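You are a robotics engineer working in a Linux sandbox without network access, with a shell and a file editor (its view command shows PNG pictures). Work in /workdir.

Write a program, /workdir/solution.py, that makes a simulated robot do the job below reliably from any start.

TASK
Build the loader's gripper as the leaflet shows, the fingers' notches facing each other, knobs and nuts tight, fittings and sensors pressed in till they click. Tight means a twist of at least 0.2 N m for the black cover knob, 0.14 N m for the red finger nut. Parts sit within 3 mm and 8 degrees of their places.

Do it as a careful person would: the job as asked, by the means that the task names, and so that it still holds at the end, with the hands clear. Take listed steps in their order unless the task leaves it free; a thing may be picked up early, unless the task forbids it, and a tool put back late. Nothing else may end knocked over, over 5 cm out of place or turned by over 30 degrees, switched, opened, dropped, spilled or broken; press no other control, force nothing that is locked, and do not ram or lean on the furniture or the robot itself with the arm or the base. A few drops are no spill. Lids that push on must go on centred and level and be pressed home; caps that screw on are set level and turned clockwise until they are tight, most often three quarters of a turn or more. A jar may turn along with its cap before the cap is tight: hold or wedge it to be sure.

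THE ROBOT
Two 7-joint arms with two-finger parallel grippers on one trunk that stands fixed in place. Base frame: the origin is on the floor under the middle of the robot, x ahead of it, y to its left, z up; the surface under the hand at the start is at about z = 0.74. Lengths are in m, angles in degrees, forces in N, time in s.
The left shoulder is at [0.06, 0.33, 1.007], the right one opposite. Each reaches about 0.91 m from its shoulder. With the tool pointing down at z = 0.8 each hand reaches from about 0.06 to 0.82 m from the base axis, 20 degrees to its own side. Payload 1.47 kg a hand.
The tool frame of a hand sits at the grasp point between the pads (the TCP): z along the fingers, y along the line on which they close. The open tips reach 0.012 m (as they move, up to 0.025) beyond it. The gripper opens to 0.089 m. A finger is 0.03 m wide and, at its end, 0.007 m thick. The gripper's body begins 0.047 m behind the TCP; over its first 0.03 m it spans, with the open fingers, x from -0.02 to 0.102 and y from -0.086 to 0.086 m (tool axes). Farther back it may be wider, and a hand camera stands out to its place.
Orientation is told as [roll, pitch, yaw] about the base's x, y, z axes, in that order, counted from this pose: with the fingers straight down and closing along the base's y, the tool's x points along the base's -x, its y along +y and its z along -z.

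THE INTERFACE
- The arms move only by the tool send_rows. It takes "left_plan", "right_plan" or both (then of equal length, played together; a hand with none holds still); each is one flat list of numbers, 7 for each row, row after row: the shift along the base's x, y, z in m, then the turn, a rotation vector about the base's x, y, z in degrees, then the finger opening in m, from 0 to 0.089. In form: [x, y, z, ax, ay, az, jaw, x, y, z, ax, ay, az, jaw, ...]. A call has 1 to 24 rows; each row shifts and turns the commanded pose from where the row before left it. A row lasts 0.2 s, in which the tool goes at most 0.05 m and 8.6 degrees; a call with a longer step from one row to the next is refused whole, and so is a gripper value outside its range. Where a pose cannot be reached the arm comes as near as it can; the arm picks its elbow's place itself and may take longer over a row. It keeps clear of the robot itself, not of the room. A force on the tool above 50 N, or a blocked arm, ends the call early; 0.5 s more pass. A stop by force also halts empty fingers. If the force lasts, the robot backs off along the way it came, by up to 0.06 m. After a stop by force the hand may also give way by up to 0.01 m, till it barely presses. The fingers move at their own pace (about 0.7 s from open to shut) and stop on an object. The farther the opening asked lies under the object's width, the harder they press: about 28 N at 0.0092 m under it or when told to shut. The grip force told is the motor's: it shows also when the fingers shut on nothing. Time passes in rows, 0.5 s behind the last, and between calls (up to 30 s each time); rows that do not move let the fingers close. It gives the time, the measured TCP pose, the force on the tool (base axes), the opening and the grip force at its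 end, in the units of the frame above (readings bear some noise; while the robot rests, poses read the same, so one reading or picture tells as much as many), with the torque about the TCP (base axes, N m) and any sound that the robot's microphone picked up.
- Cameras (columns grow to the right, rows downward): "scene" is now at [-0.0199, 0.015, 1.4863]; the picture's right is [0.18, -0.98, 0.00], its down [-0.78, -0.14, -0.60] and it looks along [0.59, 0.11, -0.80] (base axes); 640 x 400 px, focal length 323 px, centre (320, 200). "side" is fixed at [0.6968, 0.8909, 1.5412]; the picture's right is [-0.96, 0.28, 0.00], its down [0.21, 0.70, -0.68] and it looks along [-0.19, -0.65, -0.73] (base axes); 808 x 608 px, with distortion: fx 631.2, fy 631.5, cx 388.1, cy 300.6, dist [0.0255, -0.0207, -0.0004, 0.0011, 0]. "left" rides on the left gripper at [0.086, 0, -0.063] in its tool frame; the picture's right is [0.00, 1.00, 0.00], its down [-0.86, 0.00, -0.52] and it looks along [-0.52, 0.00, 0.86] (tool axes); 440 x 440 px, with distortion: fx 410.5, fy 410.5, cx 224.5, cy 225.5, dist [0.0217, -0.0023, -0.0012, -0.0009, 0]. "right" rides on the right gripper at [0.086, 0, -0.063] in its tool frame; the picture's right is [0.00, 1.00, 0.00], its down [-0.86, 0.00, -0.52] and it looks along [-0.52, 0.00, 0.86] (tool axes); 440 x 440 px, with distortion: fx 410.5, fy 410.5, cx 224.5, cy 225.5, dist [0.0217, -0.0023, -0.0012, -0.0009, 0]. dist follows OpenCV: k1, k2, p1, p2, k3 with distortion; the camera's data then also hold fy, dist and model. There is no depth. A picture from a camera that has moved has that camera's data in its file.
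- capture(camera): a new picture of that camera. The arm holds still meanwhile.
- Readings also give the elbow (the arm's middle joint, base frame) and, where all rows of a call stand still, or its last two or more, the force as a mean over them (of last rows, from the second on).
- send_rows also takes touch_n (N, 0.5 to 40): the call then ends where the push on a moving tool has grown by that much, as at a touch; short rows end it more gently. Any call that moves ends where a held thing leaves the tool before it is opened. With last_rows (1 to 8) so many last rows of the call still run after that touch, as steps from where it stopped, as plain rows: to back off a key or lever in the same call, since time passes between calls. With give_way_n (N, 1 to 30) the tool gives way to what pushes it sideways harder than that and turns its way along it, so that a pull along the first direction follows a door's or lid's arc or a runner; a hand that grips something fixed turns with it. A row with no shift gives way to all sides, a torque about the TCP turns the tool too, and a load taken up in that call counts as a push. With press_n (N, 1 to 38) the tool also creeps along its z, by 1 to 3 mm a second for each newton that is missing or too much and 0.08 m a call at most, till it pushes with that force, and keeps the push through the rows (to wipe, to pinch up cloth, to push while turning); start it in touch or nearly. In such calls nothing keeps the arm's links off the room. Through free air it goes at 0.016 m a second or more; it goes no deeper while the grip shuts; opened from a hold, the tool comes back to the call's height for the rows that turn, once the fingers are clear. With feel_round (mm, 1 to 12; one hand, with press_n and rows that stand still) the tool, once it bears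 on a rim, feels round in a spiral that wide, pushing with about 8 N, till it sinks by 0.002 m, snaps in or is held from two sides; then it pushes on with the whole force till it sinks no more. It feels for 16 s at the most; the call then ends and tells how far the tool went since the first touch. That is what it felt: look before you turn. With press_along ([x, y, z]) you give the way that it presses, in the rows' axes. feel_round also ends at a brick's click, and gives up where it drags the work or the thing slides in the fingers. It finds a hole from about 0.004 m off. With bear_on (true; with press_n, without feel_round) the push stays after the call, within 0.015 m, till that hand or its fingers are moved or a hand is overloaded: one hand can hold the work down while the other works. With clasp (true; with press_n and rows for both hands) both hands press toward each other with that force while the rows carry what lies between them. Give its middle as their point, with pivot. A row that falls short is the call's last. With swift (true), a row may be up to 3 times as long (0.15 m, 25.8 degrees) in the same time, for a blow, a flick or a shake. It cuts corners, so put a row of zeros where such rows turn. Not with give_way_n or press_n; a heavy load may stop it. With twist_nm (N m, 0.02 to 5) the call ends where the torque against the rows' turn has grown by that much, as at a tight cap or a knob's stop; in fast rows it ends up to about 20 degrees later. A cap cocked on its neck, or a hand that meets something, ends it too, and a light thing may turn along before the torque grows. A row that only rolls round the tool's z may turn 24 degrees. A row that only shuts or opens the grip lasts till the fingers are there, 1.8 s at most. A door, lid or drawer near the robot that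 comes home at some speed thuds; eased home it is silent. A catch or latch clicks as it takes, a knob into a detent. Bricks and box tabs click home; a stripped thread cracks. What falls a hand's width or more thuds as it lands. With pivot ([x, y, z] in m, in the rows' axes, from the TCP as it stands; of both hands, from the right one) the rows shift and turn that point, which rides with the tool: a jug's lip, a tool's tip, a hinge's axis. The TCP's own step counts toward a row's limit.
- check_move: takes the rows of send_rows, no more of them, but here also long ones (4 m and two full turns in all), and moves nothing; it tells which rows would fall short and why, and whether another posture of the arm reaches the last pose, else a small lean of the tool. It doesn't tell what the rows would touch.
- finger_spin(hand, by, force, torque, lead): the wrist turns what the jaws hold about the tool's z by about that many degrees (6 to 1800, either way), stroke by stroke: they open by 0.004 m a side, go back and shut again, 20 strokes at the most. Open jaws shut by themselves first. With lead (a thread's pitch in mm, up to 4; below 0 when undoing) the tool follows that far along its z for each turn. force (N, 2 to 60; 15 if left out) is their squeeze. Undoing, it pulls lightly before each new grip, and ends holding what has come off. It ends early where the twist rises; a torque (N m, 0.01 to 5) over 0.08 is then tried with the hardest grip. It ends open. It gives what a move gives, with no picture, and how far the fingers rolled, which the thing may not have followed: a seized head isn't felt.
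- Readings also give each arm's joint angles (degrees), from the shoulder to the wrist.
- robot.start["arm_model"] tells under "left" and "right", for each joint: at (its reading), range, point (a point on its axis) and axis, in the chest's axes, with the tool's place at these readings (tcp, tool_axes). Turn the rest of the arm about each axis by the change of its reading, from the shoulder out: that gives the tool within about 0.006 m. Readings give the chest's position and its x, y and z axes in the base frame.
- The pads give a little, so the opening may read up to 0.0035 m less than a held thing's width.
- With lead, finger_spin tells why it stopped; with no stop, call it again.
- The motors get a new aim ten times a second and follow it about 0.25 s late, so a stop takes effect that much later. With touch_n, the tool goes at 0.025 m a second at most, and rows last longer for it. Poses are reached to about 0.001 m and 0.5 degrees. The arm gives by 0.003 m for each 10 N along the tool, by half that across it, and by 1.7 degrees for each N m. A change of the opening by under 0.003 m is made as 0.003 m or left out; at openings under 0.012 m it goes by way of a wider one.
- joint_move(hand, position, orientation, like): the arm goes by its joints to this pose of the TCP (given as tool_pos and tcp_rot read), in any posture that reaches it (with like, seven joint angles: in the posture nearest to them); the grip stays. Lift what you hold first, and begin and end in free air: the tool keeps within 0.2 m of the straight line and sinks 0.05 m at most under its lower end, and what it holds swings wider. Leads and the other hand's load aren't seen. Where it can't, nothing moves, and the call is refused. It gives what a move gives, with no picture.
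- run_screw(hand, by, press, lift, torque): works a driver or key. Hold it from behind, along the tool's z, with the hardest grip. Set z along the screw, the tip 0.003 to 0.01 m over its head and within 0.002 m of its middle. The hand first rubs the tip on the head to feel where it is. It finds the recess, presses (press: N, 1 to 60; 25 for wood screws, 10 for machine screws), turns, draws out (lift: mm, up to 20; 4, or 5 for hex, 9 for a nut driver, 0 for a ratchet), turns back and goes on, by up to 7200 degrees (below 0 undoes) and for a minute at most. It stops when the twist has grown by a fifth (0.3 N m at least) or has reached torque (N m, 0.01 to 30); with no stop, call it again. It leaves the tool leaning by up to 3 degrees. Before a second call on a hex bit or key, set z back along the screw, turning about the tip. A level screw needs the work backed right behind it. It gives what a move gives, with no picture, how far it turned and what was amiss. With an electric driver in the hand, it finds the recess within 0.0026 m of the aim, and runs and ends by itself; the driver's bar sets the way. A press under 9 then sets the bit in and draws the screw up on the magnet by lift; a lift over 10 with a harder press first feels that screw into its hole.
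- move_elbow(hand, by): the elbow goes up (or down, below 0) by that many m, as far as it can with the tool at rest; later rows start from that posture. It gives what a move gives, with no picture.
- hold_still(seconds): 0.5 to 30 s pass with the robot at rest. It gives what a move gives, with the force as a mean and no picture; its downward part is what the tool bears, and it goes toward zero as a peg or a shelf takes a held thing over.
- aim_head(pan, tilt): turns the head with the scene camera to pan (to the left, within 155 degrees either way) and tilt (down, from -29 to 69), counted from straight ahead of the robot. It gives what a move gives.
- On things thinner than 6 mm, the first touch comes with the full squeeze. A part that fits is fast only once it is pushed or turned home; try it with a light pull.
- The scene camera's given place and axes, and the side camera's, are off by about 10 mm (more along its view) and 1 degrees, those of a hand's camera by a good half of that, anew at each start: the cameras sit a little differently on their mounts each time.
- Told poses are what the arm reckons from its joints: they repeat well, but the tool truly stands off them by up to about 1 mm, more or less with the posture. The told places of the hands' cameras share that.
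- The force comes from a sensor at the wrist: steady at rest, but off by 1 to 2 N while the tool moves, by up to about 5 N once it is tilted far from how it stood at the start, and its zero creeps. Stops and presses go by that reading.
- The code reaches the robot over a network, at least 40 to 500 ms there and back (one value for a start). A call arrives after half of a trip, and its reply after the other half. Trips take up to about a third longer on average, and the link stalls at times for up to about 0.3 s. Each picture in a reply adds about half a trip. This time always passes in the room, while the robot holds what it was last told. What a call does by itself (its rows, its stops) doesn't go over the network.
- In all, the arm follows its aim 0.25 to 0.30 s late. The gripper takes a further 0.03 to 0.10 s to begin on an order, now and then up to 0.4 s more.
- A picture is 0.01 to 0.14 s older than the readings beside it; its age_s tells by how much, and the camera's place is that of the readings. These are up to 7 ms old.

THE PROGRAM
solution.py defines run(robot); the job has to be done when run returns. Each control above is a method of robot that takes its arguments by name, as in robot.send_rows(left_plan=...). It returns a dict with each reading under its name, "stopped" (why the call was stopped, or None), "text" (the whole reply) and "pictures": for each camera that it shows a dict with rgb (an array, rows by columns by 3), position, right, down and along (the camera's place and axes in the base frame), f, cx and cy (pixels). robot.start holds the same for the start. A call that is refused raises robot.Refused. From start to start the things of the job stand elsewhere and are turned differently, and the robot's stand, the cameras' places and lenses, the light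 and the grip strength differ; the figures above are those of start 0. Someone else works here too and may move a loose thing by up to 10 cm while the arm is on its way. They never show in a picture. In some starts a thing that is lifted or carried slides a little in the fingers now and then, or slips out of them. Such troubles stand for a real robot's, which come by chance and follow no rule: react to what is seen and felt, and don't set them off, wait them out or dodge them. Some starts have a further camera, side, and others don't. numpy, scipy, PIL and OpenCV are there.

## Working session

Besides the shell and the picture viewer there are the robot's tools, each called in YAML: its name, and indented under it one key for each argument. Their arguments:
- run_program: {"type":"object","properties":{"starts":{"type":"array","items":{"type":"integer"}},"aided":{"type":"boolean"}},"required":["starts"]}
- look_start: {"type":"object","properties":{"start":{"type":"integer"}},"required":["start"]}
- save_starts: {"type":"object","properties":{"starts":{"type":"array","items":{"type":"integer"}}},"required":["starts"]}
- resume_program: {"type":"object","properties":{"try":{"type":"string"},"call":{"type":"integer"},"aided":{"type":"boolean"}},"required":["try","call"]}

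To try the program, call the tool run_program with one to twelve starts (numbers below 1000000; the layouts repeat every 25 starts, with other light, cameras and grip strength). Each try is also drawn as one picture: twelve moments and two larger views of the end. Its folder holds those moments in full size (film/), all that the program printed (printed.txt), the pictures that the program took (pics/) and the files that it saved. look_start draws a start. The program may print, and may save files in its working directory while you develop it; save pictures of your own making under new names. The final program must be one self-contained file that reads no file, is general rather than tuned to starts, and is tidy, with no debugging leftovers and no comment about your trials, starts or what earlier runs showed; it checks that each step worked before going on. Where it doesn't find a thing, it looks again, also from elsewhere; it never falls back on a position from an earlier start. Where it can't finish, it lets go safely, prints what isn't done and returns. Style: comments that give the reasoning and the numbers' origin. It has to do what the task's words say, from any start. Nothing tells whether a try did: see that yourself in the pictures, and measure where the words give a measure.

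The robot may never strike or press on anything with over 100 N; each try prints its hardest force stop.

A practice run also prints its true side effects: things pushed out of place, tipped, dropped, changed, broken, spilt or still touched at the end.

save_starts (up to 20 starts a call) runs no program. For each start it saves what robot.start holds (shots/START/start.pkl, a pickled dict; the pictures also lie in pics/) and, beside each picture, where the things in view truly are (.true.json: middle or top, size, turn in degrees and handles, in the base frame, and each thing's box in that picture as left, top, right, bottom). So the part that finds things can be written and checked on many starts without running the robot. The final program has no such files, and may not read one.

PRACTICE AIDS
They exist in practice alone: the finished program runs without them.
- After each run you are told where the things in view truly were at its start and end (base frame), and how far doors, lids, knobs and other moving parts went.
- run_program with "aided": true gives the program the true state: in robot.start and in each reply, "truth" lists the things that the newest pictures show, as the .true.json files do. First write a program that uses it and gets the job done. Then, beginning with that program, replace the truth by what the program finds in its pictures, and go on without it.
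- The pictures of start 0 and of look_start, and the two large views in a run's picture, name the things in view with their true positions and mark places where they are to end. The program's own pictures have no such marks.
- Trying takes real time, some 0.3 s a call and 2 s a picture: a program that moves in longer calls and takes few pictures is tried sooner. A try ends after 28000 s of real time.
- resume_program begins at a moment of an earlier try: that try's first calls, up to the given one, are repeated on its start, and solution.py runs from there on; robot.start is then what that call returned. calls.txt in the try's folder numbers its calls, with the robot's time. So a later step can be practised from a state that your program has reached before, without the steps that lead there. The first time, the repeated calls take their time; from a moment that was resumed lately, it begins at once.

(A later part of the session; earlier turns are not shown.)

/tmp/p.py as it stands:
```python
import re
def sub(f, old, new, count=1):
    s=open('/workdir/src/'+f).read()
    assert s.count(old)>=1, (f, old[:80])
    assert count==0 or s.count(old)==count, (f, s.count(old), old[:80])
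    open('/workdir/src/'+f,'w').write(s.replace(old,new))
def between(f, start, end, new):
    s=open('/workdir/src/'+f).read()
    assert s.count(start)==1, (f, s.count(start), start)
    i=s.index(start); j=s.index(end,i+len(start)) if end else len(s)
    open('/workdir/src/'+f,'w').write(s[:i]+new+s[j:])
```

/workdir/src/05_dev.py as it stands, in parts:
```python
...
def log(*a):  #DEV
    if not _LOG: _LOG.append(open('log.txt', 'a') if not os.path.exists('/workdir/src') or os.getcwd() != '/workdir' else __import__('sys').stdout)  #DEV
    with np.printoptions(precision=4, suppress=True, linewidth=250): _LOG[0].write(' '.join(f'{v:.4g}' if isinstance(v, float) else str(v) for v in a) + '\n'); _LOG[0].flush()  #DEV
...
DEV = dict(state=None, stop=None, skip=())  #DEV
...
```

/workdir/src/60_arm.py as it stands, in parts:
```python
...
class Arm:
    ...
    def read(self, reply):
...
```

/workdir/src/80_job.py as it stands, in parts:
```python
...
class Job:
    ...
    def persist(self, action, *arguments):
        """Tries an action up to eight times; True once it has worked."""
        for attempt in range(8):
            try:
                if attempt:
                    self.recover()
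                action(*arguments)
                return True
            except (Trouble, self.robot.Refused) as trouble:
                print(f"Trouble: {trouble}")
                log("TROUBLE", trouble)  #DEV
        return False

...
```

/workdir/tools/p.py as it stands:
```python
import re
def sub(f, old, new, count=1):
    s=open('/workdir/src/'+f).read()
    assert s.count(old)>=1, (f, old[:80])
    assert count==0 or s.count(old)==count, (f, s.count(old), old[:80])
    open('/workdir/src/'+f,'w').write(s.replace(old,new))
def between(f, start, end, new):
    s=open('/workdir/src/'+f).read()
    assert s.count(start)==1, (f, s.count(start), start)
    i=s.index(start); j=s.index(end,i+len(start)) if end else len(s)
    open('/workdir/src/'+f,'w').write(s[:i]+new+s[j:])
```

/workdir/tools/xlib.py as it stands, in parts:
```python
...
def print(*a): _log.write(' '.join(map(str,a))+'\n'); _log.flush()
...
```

run_program:
  starts: [25,26,29,46,49,37,40,43,45,48]

```text
start 25: the program crashed; ended at 632 s after 340 calls; force stops 0; side effects: none; picture: runs/019_start25/film.png
truly, at the start (base frame, m): brass pinion middle [0.397, 0.164, 0.754], turned -151.0 degrees; slotted cover middle [0.666, 0.477, 0.757], turned -81.0 degrees; rack slide middle [0.422, 0.56, 0.767], turned 14.0 degrees; blue riser block middle [0.708, 0.131, 0.746], turned 164.0 degrees; notched finger middle [0.432, 0.309, 0.747], turned 8.0 degrees; rack slide middle [0.554, 0.594, 0.767], turned -180.0 degrees; blue riser block middle [0.842, -0.212, 0.746], turned -115.0 degrees; notched finger middle [0.551, -0.307, 0.747], turned -112.0 degrees; black cover knob middle [0.413, 0.458, 0.748], turned -86.0 degrees; red finger nut middle [0.365, -0.057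, 0.748], turned 44.0 degrees; brass air fitting middle [0.695, 0.313, 0.748], turned 27.0 degrees; orange jaw sensor middle [0.467, 0.173, 0.748], turned 57.0 degrees; black cover knob middle [0.383, 0.226, 0.748], turned -36.0 degrees; red finger nut middle [0.547, -0.16, 0.748], turned 23.0 degrees; brass air fitting middle [0.757, 0.082, 0.748], turned -164.0 degrees; orange jaw sensor middle [0.591, -0.047, 0.748], turned -92.0 degrees
truly, at the end (base frame, m): brass pinion middle [0.62, 0.15, 0.79], turned -137.0 degrees; slotted cover middle [0.62, 0.149, 0.791], turned 90.0 degrees; rack slide middle [0.62, 0.134, 0.803], turned -90.0 degrees; blue riser block middle [0.62, 0.202, 0.801], turned 180.0 degrees; notched finger middle [0.432, 0.309, 0.747], turned 8.0 degrees; rack slide middle [0.62, 0.165, 0.803], turned 90.0 degrees; blue riser block middle [0.842, -0.212, 0.746], turned -115.0 degrees; notched finger middle [0.551, -0.307, 0.747], turned -112.0 degrees; black cover knob middle [0.62, 0.248, 0.802], turned 170.0 degrees; red finger nut middle [0.365, -0.057, 0.748], turned 44.0 degrees; brass air fitting middle [0.695, 0.313, 0.748], turned 27.0 degrees; orange jaw sensor middle [0.467, 0.173, 0.748], turned 57.0 degrees; black cover knob middle [0.62, 0.052, 0.802], turned -97.0 degrees; red finger nut middle [0.547, -0.16, 0.748], turned 23.0 degrees; brass air fitting middle [0.757, 0.082, 0.748], turned -164.0 degrees; orange jaw sensor middle [0.591, -0.047, 0.748], turned -92.0 degrees
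Traceback (most recent call last):
  File "solution.py", line 2450, in run
    Job(robot).build()
    ~~~~~~~~~~~~~~~~^^
  File "solution.py", line 2442, in build
    if not self.persist(self.mount, step):
           ~~~~~~~~~~~~^^^^^^^^^^^^^^^^^^
  File "solution.py", line 2424, in persist
    action(*arguments)
    ~~~~~~^^^^^^^^^^^^
  File "solution.py", line 2386, in mount
    arm = self.fetch(step)
  File "solution.py", line 2334, in fetch
    thing = self.relocate(thing, plan)
  File "solution.py", line 2156, in relocate
    log("  relocate", plan.arm.hand, "shove" * plan.shoves, plan.cost, tilt_of(thing.pose @ plan.grasp.taking), tilt_of(plan.goal @ plan.grasp.local), thing.middle, apply(plan.goal, thing.kind.middle), thing.kind.tipped_by(plan.goal[2, :3]))  #DEV
                                     ~~~~~~~~^~~~~~~~~~~~~
TypeError: can't multiply sequence by non-int of type 'numpy.bool'

start 26: the program crashed; ended at 482 s after 283 calls; force stops 0; side effects: none; picture: runs/019_start26/film.png
truly, at the start (base frame, m): brass pinion middle [0.691, -0.054, 0.754], turned 49.0 degrees; slotted cover middle [0.705, 0.227, 0.757], turned -81.0 degrees; rack slide middle [0.435, 0.022, 0.767], turned 13.0 degrees; blue riser block middle [0.776, -0.085, 0.746], turned 70.0 degrees; notched finger middle [0.767, -0.144, 0.747], turned 21.0 degrees; rack slide middle [0.532, 0.254, 0.767], turned -54.0 degrees; blue riser block middle [0.498, -0.064, 0.746], turned 48.0 degrees; notched finger middle [0.564, -0.327, 0.747], turned -159.0 degrees; black cover knob middle [0.391, 0.14, 0.748], turned -133.0 degrees; red finger nut middle [0.442, -0.119, 0.748], turned 84.0 degrees; brass air fitting middle [0.541, -0.244, 0.748], turned -142.0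 degrees; orange jaw sensor middle [0.447, -0.292, 0.748], turned 55.0 degrees; black cover knob middle [0.692, 0.07, 0.748], turned 96.0 degrees; red finger nut middle [0.699, -0.118, 0.748], turned 154.0 degrees; brass air fitting middle [0.638, -0.306, 0.748], turned 31.0 degrees; orange jaw sensor middle [0.494, -0.12, 0.748], turned 162.0 degrees
truly, at the end (base frame, m): brass pinion middle [0.62, -0.05, 0.79], turned 49.0 degrees; slotted cover middle [0.62, -0.05, 0.791], turned -90.0 degrees; rack slide middle [0.62, -0.066, 0.803], turned -90.0 degrees; blue riser block middle [0.776, -0.085, 0.746], turned 70.0 degrees; notched finger middle [0.767, -0.144, 0.747], turned 21.0 degrees; rack slide middle [0.62, -0.034, 0.803], turned 90.0 degrees; blue riser block middle [0.498, -0.064, 0.746], turned 48.0 degrees; notched finger middle [0.564, -0.327, 0.747], turned -159.0 degrees; black cover knob middle [0.62, 0.048, 0.802], turned -177.0 degrees; red finger nut middle [0.442, -0.119, 0.748], turned 84.0 degrees; brass air fitting middle [0.541, -0.244, 0.748], turned -142.0 degrees; orange jaw sensor middle [0.447, -0.292, 0.748], turned 55.0 degrees; black cover knob middle [0.692, 0.07, 0.748], turned 96.0 degrees; red finger nut middle [0.699, -0.118, 0.748], turned 154.0 degrees; brass air fitting middle [0.638, -0.306, 0.748], turned 31.0 degrees; orange jaw sensor middle [0.494, -0.12, 0.748], turned 162.0 degrees
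Traceback (most recent call last):
  File "solution.py", line 2450, in run
    Job(robot).build()
    ~~~~~~~~~~~~~~~~^^
  File "solution.py", line 2442, in build
    if not self.persist(self.mount, step):
           ~~~~~~~~~~~~^^^^^^^^^^^^^^^^^^
  File "solution.py", line 2424, in persist
    action(*arguments)
    ~~~~~~^^^^^^^^^^^^
  File "solution.py", line 2386, in mount
    arm = self.fetch(step)
  File "solution.py", line 2334, in fetch
    thing = self.relocate(thing, plan)
  File "solution.py", line 2156, in relocate
    log("  relocate", plan.arm.hand, "shove" * plan.shoves, plan.cost, tilt_of(thing.pose @ plan.grasp.taking), tilt_of(plan.goal @ plan.grasp.local), thing.middle, apply(plan.goal, thing.kind.middle), thing.kind.tipped_by(plan.goal[2, :3]))  #DEV
                                     ~~~~~~~~^~~~~~~~~~~~~
TypeError: can't multiply sequence by non-int of type 'numpy.bool'

start 29: the program crashed; ended at 784 s after 498 calls; force stops 0; side effects: none; picture: runs/019_start29/film.png
truly, at the start (base frame, m): brass pinion middle [0.828, -0.074, 0.754], turned 10.0 degrees; slotted cover middle [0.769, 0.291, 0.757], turned -70.0 degrees; rack slide middle [0.475, 0.125, 0.767], turned -4.0 degrees; blue riser block middle [0.695, -0.374, 0.746], turned -53.0 degrees; notched finger middle [0.582, 0.182, 0.747], turned -19.0 degrees; rack slide middle [0.626, 0.336, 0.767], turned -31.0 degrees; blue riser block middle [0.61, -0.338, 0.746], turned 23.0 degrees; notched finger middle [0.501, -0.005, 0.747], turned -25.0 degrees; black cover knob middle [0.459, 0.214, 0.748], turned -54.0 degrees; red finger nut middle [0.627, -0.257, 0.748], turned 91.0 degrees; brass air fitting middle [0.85, -0.288, 0.748], turned -56.0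 degrees; orange jaw sensor middle [0.902, -0.367, 0.748], turned 47.0 degrees; black cover knob middle [0.539, 0.306, 0.748], turned -81.0 degrees; red finger nut middle [0.826, -0.457, 0.748], turned 77.0 degrees; brass air fitting middle [0.608, -0.192, 0.748], turned 117.0 degrees; orange jaw sensor middle [0.691, -0.17, 0.748], turned -146.0 degrees
truly, at the end (base frame, m): brass pinion middle [0.67, 0.0, 0.79], turned 25.0 degrees; slotted cover middle [0.67, 0.0, 0.791], turned -90.0 degrees; rack slide middle [0.67, -0.016, 0.803], turned -90.0 degrees; blue riser block middle [0.67, -0.053, 0.801], turned 0.0 degrees; notched finger middle [0.67, -0.041, 0.814], turned -90.0 degrees; rack slide middle [0.67, 0.017, 0.803], turned 90.0 degrees; blue riser block middle [0.67, 0.054, 0.801], turned 90.0 degrees; notched finger middle [0.67, 0.042, 0.814], turned 90.0 degrees; black cover knob middle [0.67, -0.098, 0.802], turned -83.0 degrees; red finger nut middle [0.627, -0.257, 0.748], turned 91.0 degrees; brass air fitting middle [0.85, -0.288, 0.748], turned -56.0 degrees; orange jaw sensor middle [0.902, -0.367, 0.748], turned 47.0 degrees; black cover knob middle [0.67, 0.098, 0.802], turned -144.0 degrees; red finger nut middle [0.826, -0.457, 0.748], turned 77.0 degrees; brass air fitting middle [0.608, -0.192, 0.748], turned 117.0 degrees; orange jaw sensor middle [0.691, -0.17, 0.748], turned -146.0 degrees
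Traceback (most recent call last):
  File "solution.py", line 2450, in run
    Job(robot).build()
    ~~~~~~~~~~~~~~~~^^
  File "solution.py", line 2442, in build
    if not self.persist(self.mount, step):
           ~~~~~~~~~~~~^^^^^^^^^^^^^^^^^^
  File "solution.py", line 2424, in persist
    action(*arguments)
    ~~~~~~^^^^^^^^^^^^
  File "solution.py", line 2386, in mount
    arm = self.fetch(step)
  File "solution.py", line 2334, in fetch
    thing = self.relocate(thing, plan)
  File "solution.py", line 2156, in relocate
    log("  relocate", plan.arm.hand, "shove" * plan.shoves, plan.cost, tilt_of(thing.pose @ plan.grasp.taking), tilt_of(plan.goal @ plan.grasp.local), thing.middle, apply(plan.goal, thing.kind.middle), thing.kind.tipped_by(plan.goal[2, :3]))  #DEV
                                     ~~~~~~~~^~~~~~~~~~~~~
TypeError: can't multiply sequence by non-int of type 'numpy.bool'

start 46: the program crashed; ended at 740 s after 452 calls; force stops 0; side effects: none; picture: runs/019_start46/film.png
truly, at the start (base frame, m): brass pinion middle [0.708, 0.172, 0.754], turned 147.0 degrees; slotted cover middle [0.711, 0.368, 0.757], turned -82.0 degrees; rack slide middle [0.467, 0.172, 0.767], turned 125.0 degrees; blue riser block middle [0.753, 0.09, 0.746], turned 97.0 degrees; notched finger middle [0.54, -0.213, 0.747], turned 21.0 degrees; rack slide middle [0.475, 0.438, 0.767], turned 147.0 degrees; blue riser block middle [0.783, -0.22, 0.746], turned -55.0 degrees; notched finger middle [0.42, 0.016, 0.747], turned 32.0 degrees; black cover knob middle [0.509, 0.007, 0.748], turned -124.0 degrees; red finger nut middle [0.731, -0.327, 0.748], turned -138.0 degrees; brass air fitting middle [0.623, -0.255, 0.748], turned 67.0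 degrees; orange jaw sensor middle [0.612, -0.092, 0.748], turned 88.0 degrees; black cover knob middle [0.47, 0.328, 0.748], turned 152.0 degrees; red finger nut middle [0.755, -0.15, 0.748], turned 66.0 degrees; brass air fitting middle [0.554, -0.099, 0.748], turned -30.0 degrees; orange jaw sensor middle [0.719, 0.129, 0.749], turned 38.0 degrees
truly, at the end (base frame, m): brass pinion middle [0.62, 0.1, 0.79], turned -168.0 degrees; slotted cover middle [0.62, 0.1, 0.791], turned -90.0 degrees; rack slide middle [0.62, 0.086, 0.803], turned -90.0 degrees; blue riser block middle [0.621, 0.153, 0.801], turned 90.0 degrees; notched finger middle [0.62, 0.061, 0.814], turned -90.0 degrees; rack slide middle [0.62, 0.116, 0.803], turned 90.0 degrees; blue riser block middle [0.621, 0.049, 0.801], turned 0.0 degrees; notched finger middle [0.621, 0.142, 0.814], turned 90.0 degrees; black cover knob middle [0.62, 0.002, 0.802], turned -126.0 degrees; red finger nut middle [0.731, -0.327, 0.748], turned -138.0 degrees; brass air fitting middle [0.623, -0.255, 0.748], turned 67.0 degrees; orange jaw sensor middle [0.612, -0.092, 0.748], turned 88.0 degrees; black cover knob middle [0.62, 0.198, 0.802], turned 83.0 degrees; red finger nut middle [0.755, -0.15, 0.748], turned 66.0 degrees; brass air fitting middle [0.554, -0.099, 0.748], turned -30.0 degrees; orange jaw sensor middle [0.719, 0.129, 0.749], turned 38.0 degrees
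Traceback (most recent call last):
  File "solution.py", line 2450, in run
    Job(robot).build()
    ~~~~~~~~~~~~~~~~^^
  File "solution.py", line 2442, in build
    if not self.persist(self.mount, step):
           ~~~~~~~~~~~~^^^^^^^^^^^^^^^^^^
  File "solution.py", line 2424, in persist
    action(*arguments)
    ~~~~~~^^^^^^^^^^^^
  File "solution.py", line 2386, in mount
    arm = self.fetch(step)
  File "solution.py", line 2334, in fetch
    thing = self.relocate(thing, plan)
  File "solution.py", line 2156, in relocate
    log("  relocate", plan.arm.hand, "shove" * plan.shoves, plan.cost, tilt_of(thing.pose @ plan.grasp.taking), tilt_of(plan.goal @ plan.grasp.local), thing.middle, apply(plan.goal, thing.kind.middle), thing.kind.tipped_by(plan.goal[2, :3]))  #DEV
                                     ~~~~~~~~^~~~~~~~~~~~~
TypeError: can't multiply sequence by non-int of type 'numpy.bool'

start 49: the program crashed; ended at 558 s after 356 calls; force stops 0; side effects: none; picture: runs/019_start49/film.png
truly, at the start (base frame, m): brass pinion middle [0.463, 0.125, 0.754], turned -27.0 degrees; slotted cover middle [0.69, 0.373, 0.757], turned -74.0 degrees; rack slide middle [0.661, 0.17, 0.767], turned -41.0 degrees; blue riser block middle [0.893, -0.332, 0.746], turned -138.0 degrees; notched finger middle [0.567, -0.231, 0.747], turned -160.0 degrees; rack slide middle [0.436, 0.224, 0.767], turned 135.0 degrees; blue riser block middle [0.789, -0.323, 0.746], turned -9.0 degrees; notched finger middle [0.426, 0.018, 0.747], turned 24.0 degrees; black cover knob middle [0.557, 0.32, 0.748], turned -71.0 degrees; red finger nut middle [0.428, -0.048, 0.748], turned 161.0 degrees; brass air fitting middle [0.616, -0.364, 0.748], turned 62.0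 degrees; orange jaw sensor middle [0.492, -0.134, 0.748], turned 121.0 degrees; black cover knob middle [0.378, 0.335, 0.748], turned 154.0 degrees; red finger nut middle [0.701, -0.422, 0.748], turned 112.0 degrees; brass air fitting middle [0.527, -0.024, 0.748], turned -44.0 degrees; orange jaw sensor middle [0.564, -0.097, 0.751], turned -66.0 degrees
truly, at the end (base frame, m): brass pinion middle [0.62, 0.05, 0.79], turned -27.0 degrees; slotted cover middle [0.62, 0.05, 0.791], turned -90.0 degrees; rack slide middle [0.62, 0.034, 0.803], turned -90.0 degrees; blue riser block middle [0.893, -0.332, 0.746], turned -138.0 degrees; notched finger middle [0.567, -0.231, 0.747], turned -160.0 degrees; rack slide middle [0.62, 0.069, 0.803], turned 90.0 degrees; blue riser block middle [0.621, 0.106, 0.801], turned 90.0 degrees; notched finger middle [0.426, 0.018, 0.747], turned 24.0 degrees; black cover knob middle [0.62, -0.048, 0.802], turned -145.0 degrees; red finger nut middle [0.428, -0.048, 0.748], turned 161.0 degrees; brass air fitting middle [0.616, -0.364, 0.748], turned 62.0 degrees; orange jaw sensor middle [0.492, -0.134, 0.748], turned 121.0 degrees; black cover knob middle [0.62, 0.148, 0.802], turned 78.0 degrees; red finger nut middle [0.701, -0.422, 0.748], turned 112.0 degrees; brass air fitting middle [0.527, -0.024, 0.748], turned -44.0 degrees; orange jaw sensor middle [0.564, -0.097, 0.751], turned -66.0 degrees
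Traceback (most recent call last):
  File "solution.py", line 2450, in run
    Job(robot).build()
    ~~~~~~~~~~~~~~~~^^
  File "solution.py", line 2442, in build
    if not self.persist(self.mount, step):
           ~~~~~~~~~~~~^^^^^^^^^^^^^^^^^^
  File "solution.py", line 2424, in persist
    action(*arguments)
    ~~~~~~^^^^^^^^^^^^
  File "solution.py", line 2386, in mount
    arm = self.fetch(step)
  File "solution.py", line 2334, in fetch
    thing = self.relocate(thing, plan)
  File "solution.py", line 2156, in relocate
    log("  relocate", plan.arm.hand, "shove" * plan.shoves, plan.cost, tilt_of(thing.pose @ plan.grasp.taking), tilt_of(plan.goal @ plan.grasp.local), thing.middle, apply(plan.goal, thing.kind.middle), thing.kind.tipped_by(plan.goal[2, :3]))  #DEV
                                     ~~~~~~~~^~~~~~~~~~~~~
TypeError: can't multiply sequence by non-int of type 'numpy.bool'

start 37: the program crashed; ended at 1142 s after 757 calls; force stops 0; side effects: none; picture: runs/019_start37/film.png
truly, at the start (base frame, m): brass pinion middle [0.738, -0.086, 0.754], turned -127.0 degrees; slotted cover middle [0.693, 0.207, 0.757], turned -91.0 degrees; rack slide middle [0.367, 0.173, 0.767], turned 160.0 degrees; blue riser block middle [0.762, -0.258, 0.746], turned -30.0 degrees; notched finger middle [0.521, -0.304, 0.747], turned 13.0 degrees; rack slide middle [0.592, 0.142, 0.767], turned 118.0 degrees; blue riser block middle [0.763, -0.474, 0.746], turned 133.0 degrees; notched finger middle [0.435, 0.026, 0.747], turned 154.0 degrees; black cover knob middle [0.504, -0.009, 0.748], turned -126.0 degrees; red finger nut middle [0.42, -0.371, 0.748], turned 172.0 degrees; brass air fitting middle [0.654, -0.265, 0.748], turned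 -21.0 degrees; orange jaw sensor middle [0.5, -0.233, 0.748], turned 169.0 degrees; black cover knob middle [0.489, -0.108, 0.748], turned 126.0 degrees; red finger nut middle [0.619, -0.539, 0.748], turned -167.0 degrees; brass air fitting middle [0.643, -0.471, 0.748], turned -123.0 degrees; orange jaw sensor middle [0.707, -0.232, 0.748], turned 104.0 degrees
truly, at the end (base frame, m): brass pinion middle [0.62, -0.1, 0.79], turned -114.0 degrees; slotted cover middle [0.62, -0.1, 0.791], turned -90.0 degrees; rack slide middle [0.62, -0.084, 0.803], turned 89.0 degrees; blue riser block middle [0.621, -0.047, 0.801], turned 89.0 degrees; notched finger middle [0.62, -0.142, 0.814], turned -90.0 degrees; rack slide middle [0.62, -0.117, 0.803], turned -90.0 degrees; blue riser block middle [0.621, -0.154, 0.801], turned -90.0 degrees; notched finger middle [0.621, -0.059, 0.814], turned 89.0 degrees; black cover knob middle [0.62, -0.002, 0.802], turned -129.0 degrees; red finger nut middle [0.62, -0.047, 0.83], turned -169.0 degrees; brass air fitting middle [0.57, -0.074, 0.774], turned 91.0 degrees; orange jaw sensor middle [0.5, -0.233, 0.748], turned 169.0 degrees; black cover knob middle [0.62, -0.198, 0.802], turned 98.0 degrees; red finger nut middle [0.62, -0.154, 0.83], turned -133.0 degrees; brass air fitting middle [0.57, -0.126, 0.774], turned 90.0 degrees; orange jaw sensor middle [0.57, -0.02, 0.78], turned 169.0 degrees
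Trouble: the knob is no longer where it was seen
Traceback (most recent call last):
  File "solution.py", line 2450, in run
    Job(robot).build()
    ~~~~~~~~~~~~~~~~^^
  File "solution.py", line 2442, in build
    if not self.persist(self.mount, step):
           ~~~~~~~~~~~~^^^^^^^^^^^^^^^^^^
  File "solution.py", line 2424, in persist
    action(*arguments)
    ~~~~~~^^^^^^^^^^^^
  File "solution.py", line 2386, in mount
    arm = self.fetch(step)
  File "solution.py", line 2334, in fetch
    thing = self.relocate(thing, plan)
  File "solution.py", line 2156, in relocate
    log("  relocate", plan.arm.hand, "shove" * plan.shoves, plan.cost, tilt_of(thing.pose @ plan.grasp.taking), tilt_of(plan.goal @ plan.grasp.local), thing.middle, apply(plan.goal, thing.kind.middle), thing.kind.tipped_by(plan.goal[2, :3]))  #DEV
                                     ~~~~~~~~^~~~~~~~~~~~~
TypeError: can't multiply sequence by non-int of type 'numpy.bool'

start 40: the program crashed; ended at 758 s after 459 calls; force stops 0; side effects: none; picture: runs/019_start40/film.png
truly, at the start (base frame, m): brass pinion middle [0.698, 0.162, 0.754], turned 114.0 degrees; slotted cover middle [0.717, 0.339, 0.757], turned -81.0 degrees; rack slide middle [0.302, 0.186, 0.767], turned -121.0 degrees; blue riser block middle [0.701, 0.042, 0.746], turned 94.0 degrees; notched finger middle [0.399, 0.064, 0.747], turned -106.0 degrees; rack slide middle [0.6, 0.431, 0.767], turned 6.0 degrees; blue riser block middle [0.533, -0.325, 0.746], turned -132.0 degrees; notched finger middle [0.798, -0.259, 0.747], turned -52.0 degrees; black cover knob middle [0.426, 0.162, 0.748], turned -146.0 degrees; red finger nut middle [0.751, -0.14, 0.748], turned -102.0 degrees; brass air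 fitting middle [0.752, 0.129, 0.748], turned 101.0 degrees; orange jaw sensor middle [0.573, -0.228, 0.748], turned -76.0 degrees; black cover knob middle [0.628, 0.307, 0.748], turned -45.0 degrees; red finger nut middle [0.583, -0.298, 0.748], turned 59.0 degrees; brass air fitting middle [0.696, -0.005, 0.748], turned -18.0 degrees; orange jaw sensor middle [0.638, -0.156, 0.748], turned -43.0 degrees
truly, at the end (base frame, m): brass pinion middle [0.62, 0.051, 0.79], turned 99.0 degrees; slotted cover middle [0.62, 0.05, 0.791], turned -90.0 degrees; rack slide middle [0.62, 0.034, 0.803], turned -90.0 degrees; blue riser block middle [0.621, 0.104, 0.801], turned 90.0 degrees; notched finger middle [0.621, 0.092, 0.814], turned 90.0 degrees; rack slide middle [0.62, 0.066, 0.803], turned 90.0 degrees; blue riser block middle [0.621, -0.003, 0.801], turned 0.0 degrees; notched finger middle [0.62, 0.01, 0.814], turned -90.0 degrees; black cover knob middle [0.62, -0.048, 0.802], turned 173.0 degrees; red finger nut middle [0.751, -0.14, 0.748], turned -102.0 degrees; brass air fitting middle [0.752, 0.129, 0.748], turned 101.0 degrees; orange jaw sensor middle [0.573, -0.228, 0.748], turned -76.0 degrees; black cover knob middle [0.62, 0.148, 0.802], turned -102.0 degrees; red finger nut middle [0.583, -0.298, 0.748], turned 59.0 degrees; brass air fitting middle [0.696, -0.005, 0.748], turned -18.0 degrees; orange jaw sensor middle [0.638, -0.156, 0.748], turned -43.0 degrees
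Traceback (most recent call last):
  File "solution.py", line 2450, in run
    Job(robot).build()
    ~~~~~~~~~~~~~~~~^^
  File "solution.py", line 2442, in build
    if not self.persist(self.mount, step):
           ~~~~~~~~~~~~^^^^^^^^^^^^^^^^^^
  File "solution.py", line 2424, in persist
    action(*arguments)
    ~~~~~~^^^^^^^^^^^^
  File "solution.py", line 2386, in mount
    arm = self.fetch(step)
  File "solution.py", line 2334, in fetch
    thing = self.relocate(thing, plan)
  File "solution.py", line 2156, in relocate
    log("  relocate", plan.arm.hand, "shove" * plan.shoves, plan.cost, tilt_of(thing.pose @ plan.grasp.taking), tilt_of(plan.goal @ plan.grasp.local), thing.middle, apply(plan.goal, thing.kind.middle), thing.kind.tipped_by(plan.goal[2, :3]))  #DEV
                                     ~~~~~~~~^~~~~~~~~~~~~
TypeError: can't multiply sequence by non-int of type 'numpy.bool'

start 43: the program ran to its end; ended at 1410 s after 782 calls; force stops 0; side effects: none; picture: runs/019_start43/film.png
truly, at the start (base frame, m): brass pinion middle [0.415, -0.07, 0.754], turned -43.0 degrees; slotted cover middle [0.706, 0.268, 0.757], turned -61.0 degrees; rack slide middle [0.575, 0.161, 0.767], turned -82.0 degrees; blue riser block middle [0.711, -0.026, 0.746], turned -139.0 degrees; notched finger middle [0.48, -0.175, 0.747], turned 51.0 degrees; rack slide middle [0.298, 0.071, 0.767], turned 24.0 degrees; blue riser block middle [0.484, -0.43, 0.746], turned 80.0 degrees; notched finger middle [0.361, -0.35, 0.747], turned 168.0 degrees; black cover knob middle [0.448, 0.058, 0.748], turned 159.0 degrees; red finger nut middle [0.702, -0.141, 0.748], turned 82.0 degrees; brass air fitting middle [0.458, -0.302, 0.748], turned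 -71.0 degrees; orange jaw sensor middle [0.522, -0.277, 0.748], turned -61.0 degrees; black cover knob middle [0.532, 0.308, 0.748], turned 61.0 degrees; red finger nut middle [0.622, -0.284, 0.748], turned 5.0 degrees; brass air fitting middle [0.385, -0.255, 0.748], turned 31.0 degrees; orange jaw sensor middle [0.557, -0.373, 0.748], turned 109.0 degrees
truly, at the end (base frame, m): brass pinion middle [0.62, -0.05, 0.79], turned -28.0 degrees; slotted cover middle [0.62, -0.05, 0.791], turned -90.0 degrees; rack slide middle [0.62, -0.034, 0.803], turned 89.0 degrees; blue riser block middle [0.62, 0.003, 0.801], turned -90.0 degrees; notched finger middle [0.62, -0.009, 0.814], turned 89.0 degrees; rack slide middle [0.62, -0.065, 0.803], turned -90.0 degrees; blue riser block middle [0.62, -0.103, 0.801], turned 178.0 degrees; notched finger middle [0.62, -0.091, 0.814], turned -90.0 degrees; black cover knob middle [0.62, -0.148, 0.802], turned 142.0 degrees; red finger nut middle [0.62, 0.003, 0.83], turned 104.0 degrees; brass air fitting middle [0.57, -0.076, 0.774], turned 108.0 degrees; orange jaw sensor middle [0.57, 0.03, 0.78], turned -171.0 degrees; black cover knob middle [0.62, 0.048, 0.802], turned -11.0 degrees; red finger nut middle [0.62, -0.102, 0.83], turned 43.0 degrees; brass air fitting middle [0.57, -0.024, 0.774], turned 89.0 degrees; orange jaw sensor middle [0.57, -0.13, 0.78], turned 170.0 degrees
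The gripper is built.

start 45: the program crashed; ended at 756 s after 469 calls; force stops 0; side effects: none; picture: runs/019_start45/film.png
truly, at the start (base frame, m): brass pinion middle [0.413, 0.141, 0.754], turned -145.0 degrees; slotted cover middle [0.705, 0.428, 0.757], turned -98.0 degrees; rack slide middle [0.532, 0.362, 0.767], turned -177.0 degrees; blue riser block middle [0.725, 0.113, 0.746], turned -119.0 degrees; notched finger middle [0.623, -0.097, 0.747], turned 54.0 degrees; rack slide middle [0.396, 0.524, 0.767], turned -167.0 degrees; blue riser block middle [0.548, -0.05, 0.746], turned 107.0 degrees; notched finger middle [0.572, -0.192, 0.747], turned 93.0 degrees; black cover knob middle [0.487, 0.071, 0.748], turned -69.0 degrees; red finger nut middle [0.67, -0.268, 0.748], turned -115.0 degrees; brass air fitting middle [0.539, 0.257, 0.748], turned 1.0 degrees; orange jaw sensor middle [0.51, 0.188, 0.748], turned 60.0 degrees; black cover knob middle [0.384, 0.207, 0.748], turned 110.0 degrees; red finger nut middle [0.748, 0.027, 0.748], turned 14.0 degrees; brass air fitting middle [0.758, -0.165, 0.748], turned 36.0 degrees; orange jaw sensor middle [0.779, -0.317, 0.748], turned -39.0 degrees
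truly, at the end (base frame, m): brass pinion middle [0.62, 0.15, 0.79], turned -130.0 degrees; slotted cover middle [0.62, 0.151, 0.791], turned 90.0 degrees; rack slide middle [0.619, 0.134, 0.803], turned -90.0 degrees; blue riser block middle [0.62, 0.202, 0.801], turned 90.0 degrees; notched finger middle [0.62, 0.189, 0.814], turned 90.0 degrees; rack slide middle [0.62, 0.165, 0.803], turned 90.0 degrees; blue riser block middle [0.619, 0.097, 0.801], turned -180.0 degrees; notched finger middle [0.62, 0.109, 0.814], turned -90.0 degrees; black cover knob middle [0.62, 0.052, 0.802], turned -83.0 degrees; red finger nut middle [0.67, -0.268, 0.748], turned -115.0 degrees; brass air fitting middle [0.539, 0.257, 0.748], turned 1.0 degrees; orange jaw sensor middle [0.51, 0.188, 0.748], turned 60.0 degrees; black cover knob middle [0.62, 0.248, 0.802], turned 83.0 degrees; red finger nut middle [0.748, 0.027, 0.748], turned 14.0 degrees; brass air fitting middle [0.758, -0.165, 0.748], turned 36.0 degrees; orange jaw sensor middle [0.779, -0.317, 0.748], turned -39.0 degrees
Trouble: the notched finger is no longer where it was seen
Traceback (most recent call last):
  File "solution.py", line 2450, in run
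    Job(robot).build()
    ~~~~~~~~~~~~~~~~^^
  File "solution.py", line 2442, in build
    if not self.persist(self.mount, step):
           ~~~~~~~~~~~~^^^^^^^^^^^^^^^^^^
  File "solution.py", line 2424, in persist
    action(*arguments)
    ~~~~~~^^^^^^^^^^^^
  File "solution.py", line 2386, in mount
    arm = self.fetch(step)
  File "solution.py", line 2334, in fetch
    thing = self.relocate(thing, plan)
  File "solution.py", line 2156, in relocate
    log("  relocate", plan.arm.hand, "shove" * plan.shoves, plan.cost, tilt_of(thing.pose @ plan.grasp.taking), tilt_of(plan.goal @ plan.grasp.local), thing.middle, apply(plan.goal, thing.kind.middle), thing.kind.tipped_by(plan.goal[2, :3]))  #DEV
                                     ~~~~~~~~^~~~~~~~~~~~~
TypeError: can't multiply sequence by non-int of type 'numpy.bool'

start 48: the program crashed; ended at 1101 s after 637 calls; force stops 0; side effects: none; picture: runs/019_start48/film.png
truly, at the start (base frame, m): brass pinion middle [0.352, 0.16, 0.754], turned 65.0 degrees; slotted cover middle [0.669, 0.507, 0.757], turned -92.0 degrees; rack slide middle [0.456, 0.431, 0.767], turned -1.0 degrees; blue riser block middle [0.777, -0.269, 0.746], turned 110.0 degrees; notched finger middle [0.441, 0.114, 0.747], turned -49.0 degrees; rack slide middle [0.47, 0.532, 0.767], turned 173.0 degrees; blue riser block middle [0.635, -0.098, 0.746], turned -104.0 degrees; notched finger middle [0.45, -0.229, 0.747], turned 171.0 degrees; black cover knob middle [0.489, 0.307, 0.748], turned -115.0 degrees; red finger nut middle [0.449, 0.037, 0.748], turned 151.0 degrees; brass air fitting middle [0.507, 0.126, 0.748], turned 126.0 degrees; orange jaw sensor middle [0.582, -0.145, 0.748], turned -23.0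 degrees; black cover knob middle [0.644, 0.333, 0.748], turned 3.0 degrees; red finger nut middle [0.295, -0.111, 0.748], turned 105.0 degrees; brass air fitting middle [0.588, -0.059, 0.748], turned -6.0 degrees; orange jaw sensor middle [0.86, -0.137, 0.748], turned 34.0 degrees
truly, at the end (base frame, m): brass pinion middle [0.619, 0.15, 0.79], turned 81.0 degrees; slotted cover middle [0.62, 0.15, 0.791], turned 90.0 degrees; rack slide middle [0.62, 0.134, 0.803], turned -90.0 degrees; blue riser block middle [0.621, 0.097, 0.801], turned -180.0 degrees; notched finger middle [0.621, 0.191, 0.814], turned 91.0 degrees; rack slide middle [0.62, 0.166, 0.803], turned 89.0 degrees; blue riser block middle [0.621, 0.203, 0.801], turned -180.0 degrees; notched finger middle [0.621, 0.109, 0.814], turned -90.0 degrees; black cover knob middle [0.62, 0.248, 0.802], turned 169.0 degrees; red finger nut middle [0.62, 0.203, 0.83], turned 168.0 degrees; brass air fitting middle [0.507, 0.126, 0.748], turned 126.0 degrees; orange jaw sensor middle [0.582, -0.145, 0.748], turned -23.0 degrees; black cover knob middle [0.62, 0.052, 0.802], turned -97.0 degrees; red finger nut middle [0.62, 0.097, 0.83], turned 152.0 degrees; brass air fitting middle [0.588, -0.059, 0.748], turned -6.0 degrees; orange jaw sensor middle [0.86, -0.137, 0.748], turned 34.0 degrees
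Traceback (most recent call last):
  File "solution.py", line 2450, in run
    Job(robot).build()
    ~~~~~~~~~~~~~~~~^^
  File "solution.py", line 2442, in build
    if not self.persist(self.mount, step):
           ~~~~~~~~~~~~^^^^^^^^^^^^^^^^^^
  File "solution.py", line 2424, in persist
    action(*arguments)
    ~~~~~~^^^^^^^^^^^^
  File "solution.py", line 2386, in mount
    arm = self.fetch(step)
  File "solution.py", line 2334, in fetch
    thing = self.relocate(thing, plan)
  File "solution.py", line 2156, in relocate
    log("  relocate", plan.arm.hand, "shove" * plan.shoves, plan.cost, tilt_of(thing.pose @ plan.grasp.taking), tilt_of(plan.goal @ plan.grasp.local), thing.middle, apply(plan.goal, thing.kind.middle), thing.kind.tipped_by(plan.goal[2, :3]))  #DEV
                                     ~~~~~~~~^~~~~~~~~~~~~
TypeError: can't multiply sequence by non-int of type 'numpy.bool'
```

```bash
cd /workdir && cat > /tmp/e.py <<'EOF'
exec(open('/workdir/tools/p.py').read())
sub('80_job.py','"shove" * plan.shoves','"shove" * bool(plan.shoves)')
sub('80_job.py','''            except (Trouble, self.robot.Refused) as trouble:
                print(f"Trouble: {trouble}")
                log("TROUBLE", trouble)  #DEV
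''','''            except Exception as trouble:  # also a refused call, or a fit that an odd picture upsets
                print(f"Trouble: {trouble}")
                log("TROUBLE", trouble, "" if isinstance(trouble, Trouble) else __import__("traceback").format_exc())  #DEV
''')
EOF
python3 /tmp/e.py; python3 tools/build.py; for d in runs/019_*; do echo $d $(grep -c 'joint_move refused' $d/log.txt) $(grep -c ' joints ' $d/log.txt) $(grep -c STOP $d/log.txt) $(grep '^STEP' $d/log.txt | tail -1); grep -h -e TROUBLE -e SLID -e SLIP -e centring $d/log.txt; done; grep -h 'joint_move refused' runs/019_*/log.txt | head -20 | cut -c1-330
```

```text
2450 lines
runs/019_start25 0 99 0 STEP 7 right riser at #326 call 325 real 628
runs/019_start26 0 113 0 STEP 5 right knob at #272 call 271 real 514
runs/019_start29 0 196 0 STEP 10 left nut at #488 call 487 real 759
runs/019_start37 0 226 0 STEP 15 right sensor at #753 call 752 real 1179
TROUBLE the knob is no longer where it was seen
    centring 1.344
    centring 1.207
runs/019_start40 0 140 0 STEP 10 left nut at #455 call 454 real 754
runs/019_start43 0 234 0 STEP 15 right sensor at #731 call 730 real 1296
    centring -2.155
runs/019_start45 0 166 0 STEP 10 left nut at #457 call 456 real 749
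TROUBLE the notched finger is no longer where it was seen
runs/019_start46 0 148 0 STEP 10 left nut at #449 call 448 real 744
runs/019_start48 0 196 0 STEP 12 left fitting at #632 call 631 real 1114
    centring -2.27
runs/019_start49 0 96 0 STEP 7 right riser at #349 call 348 real 597
```

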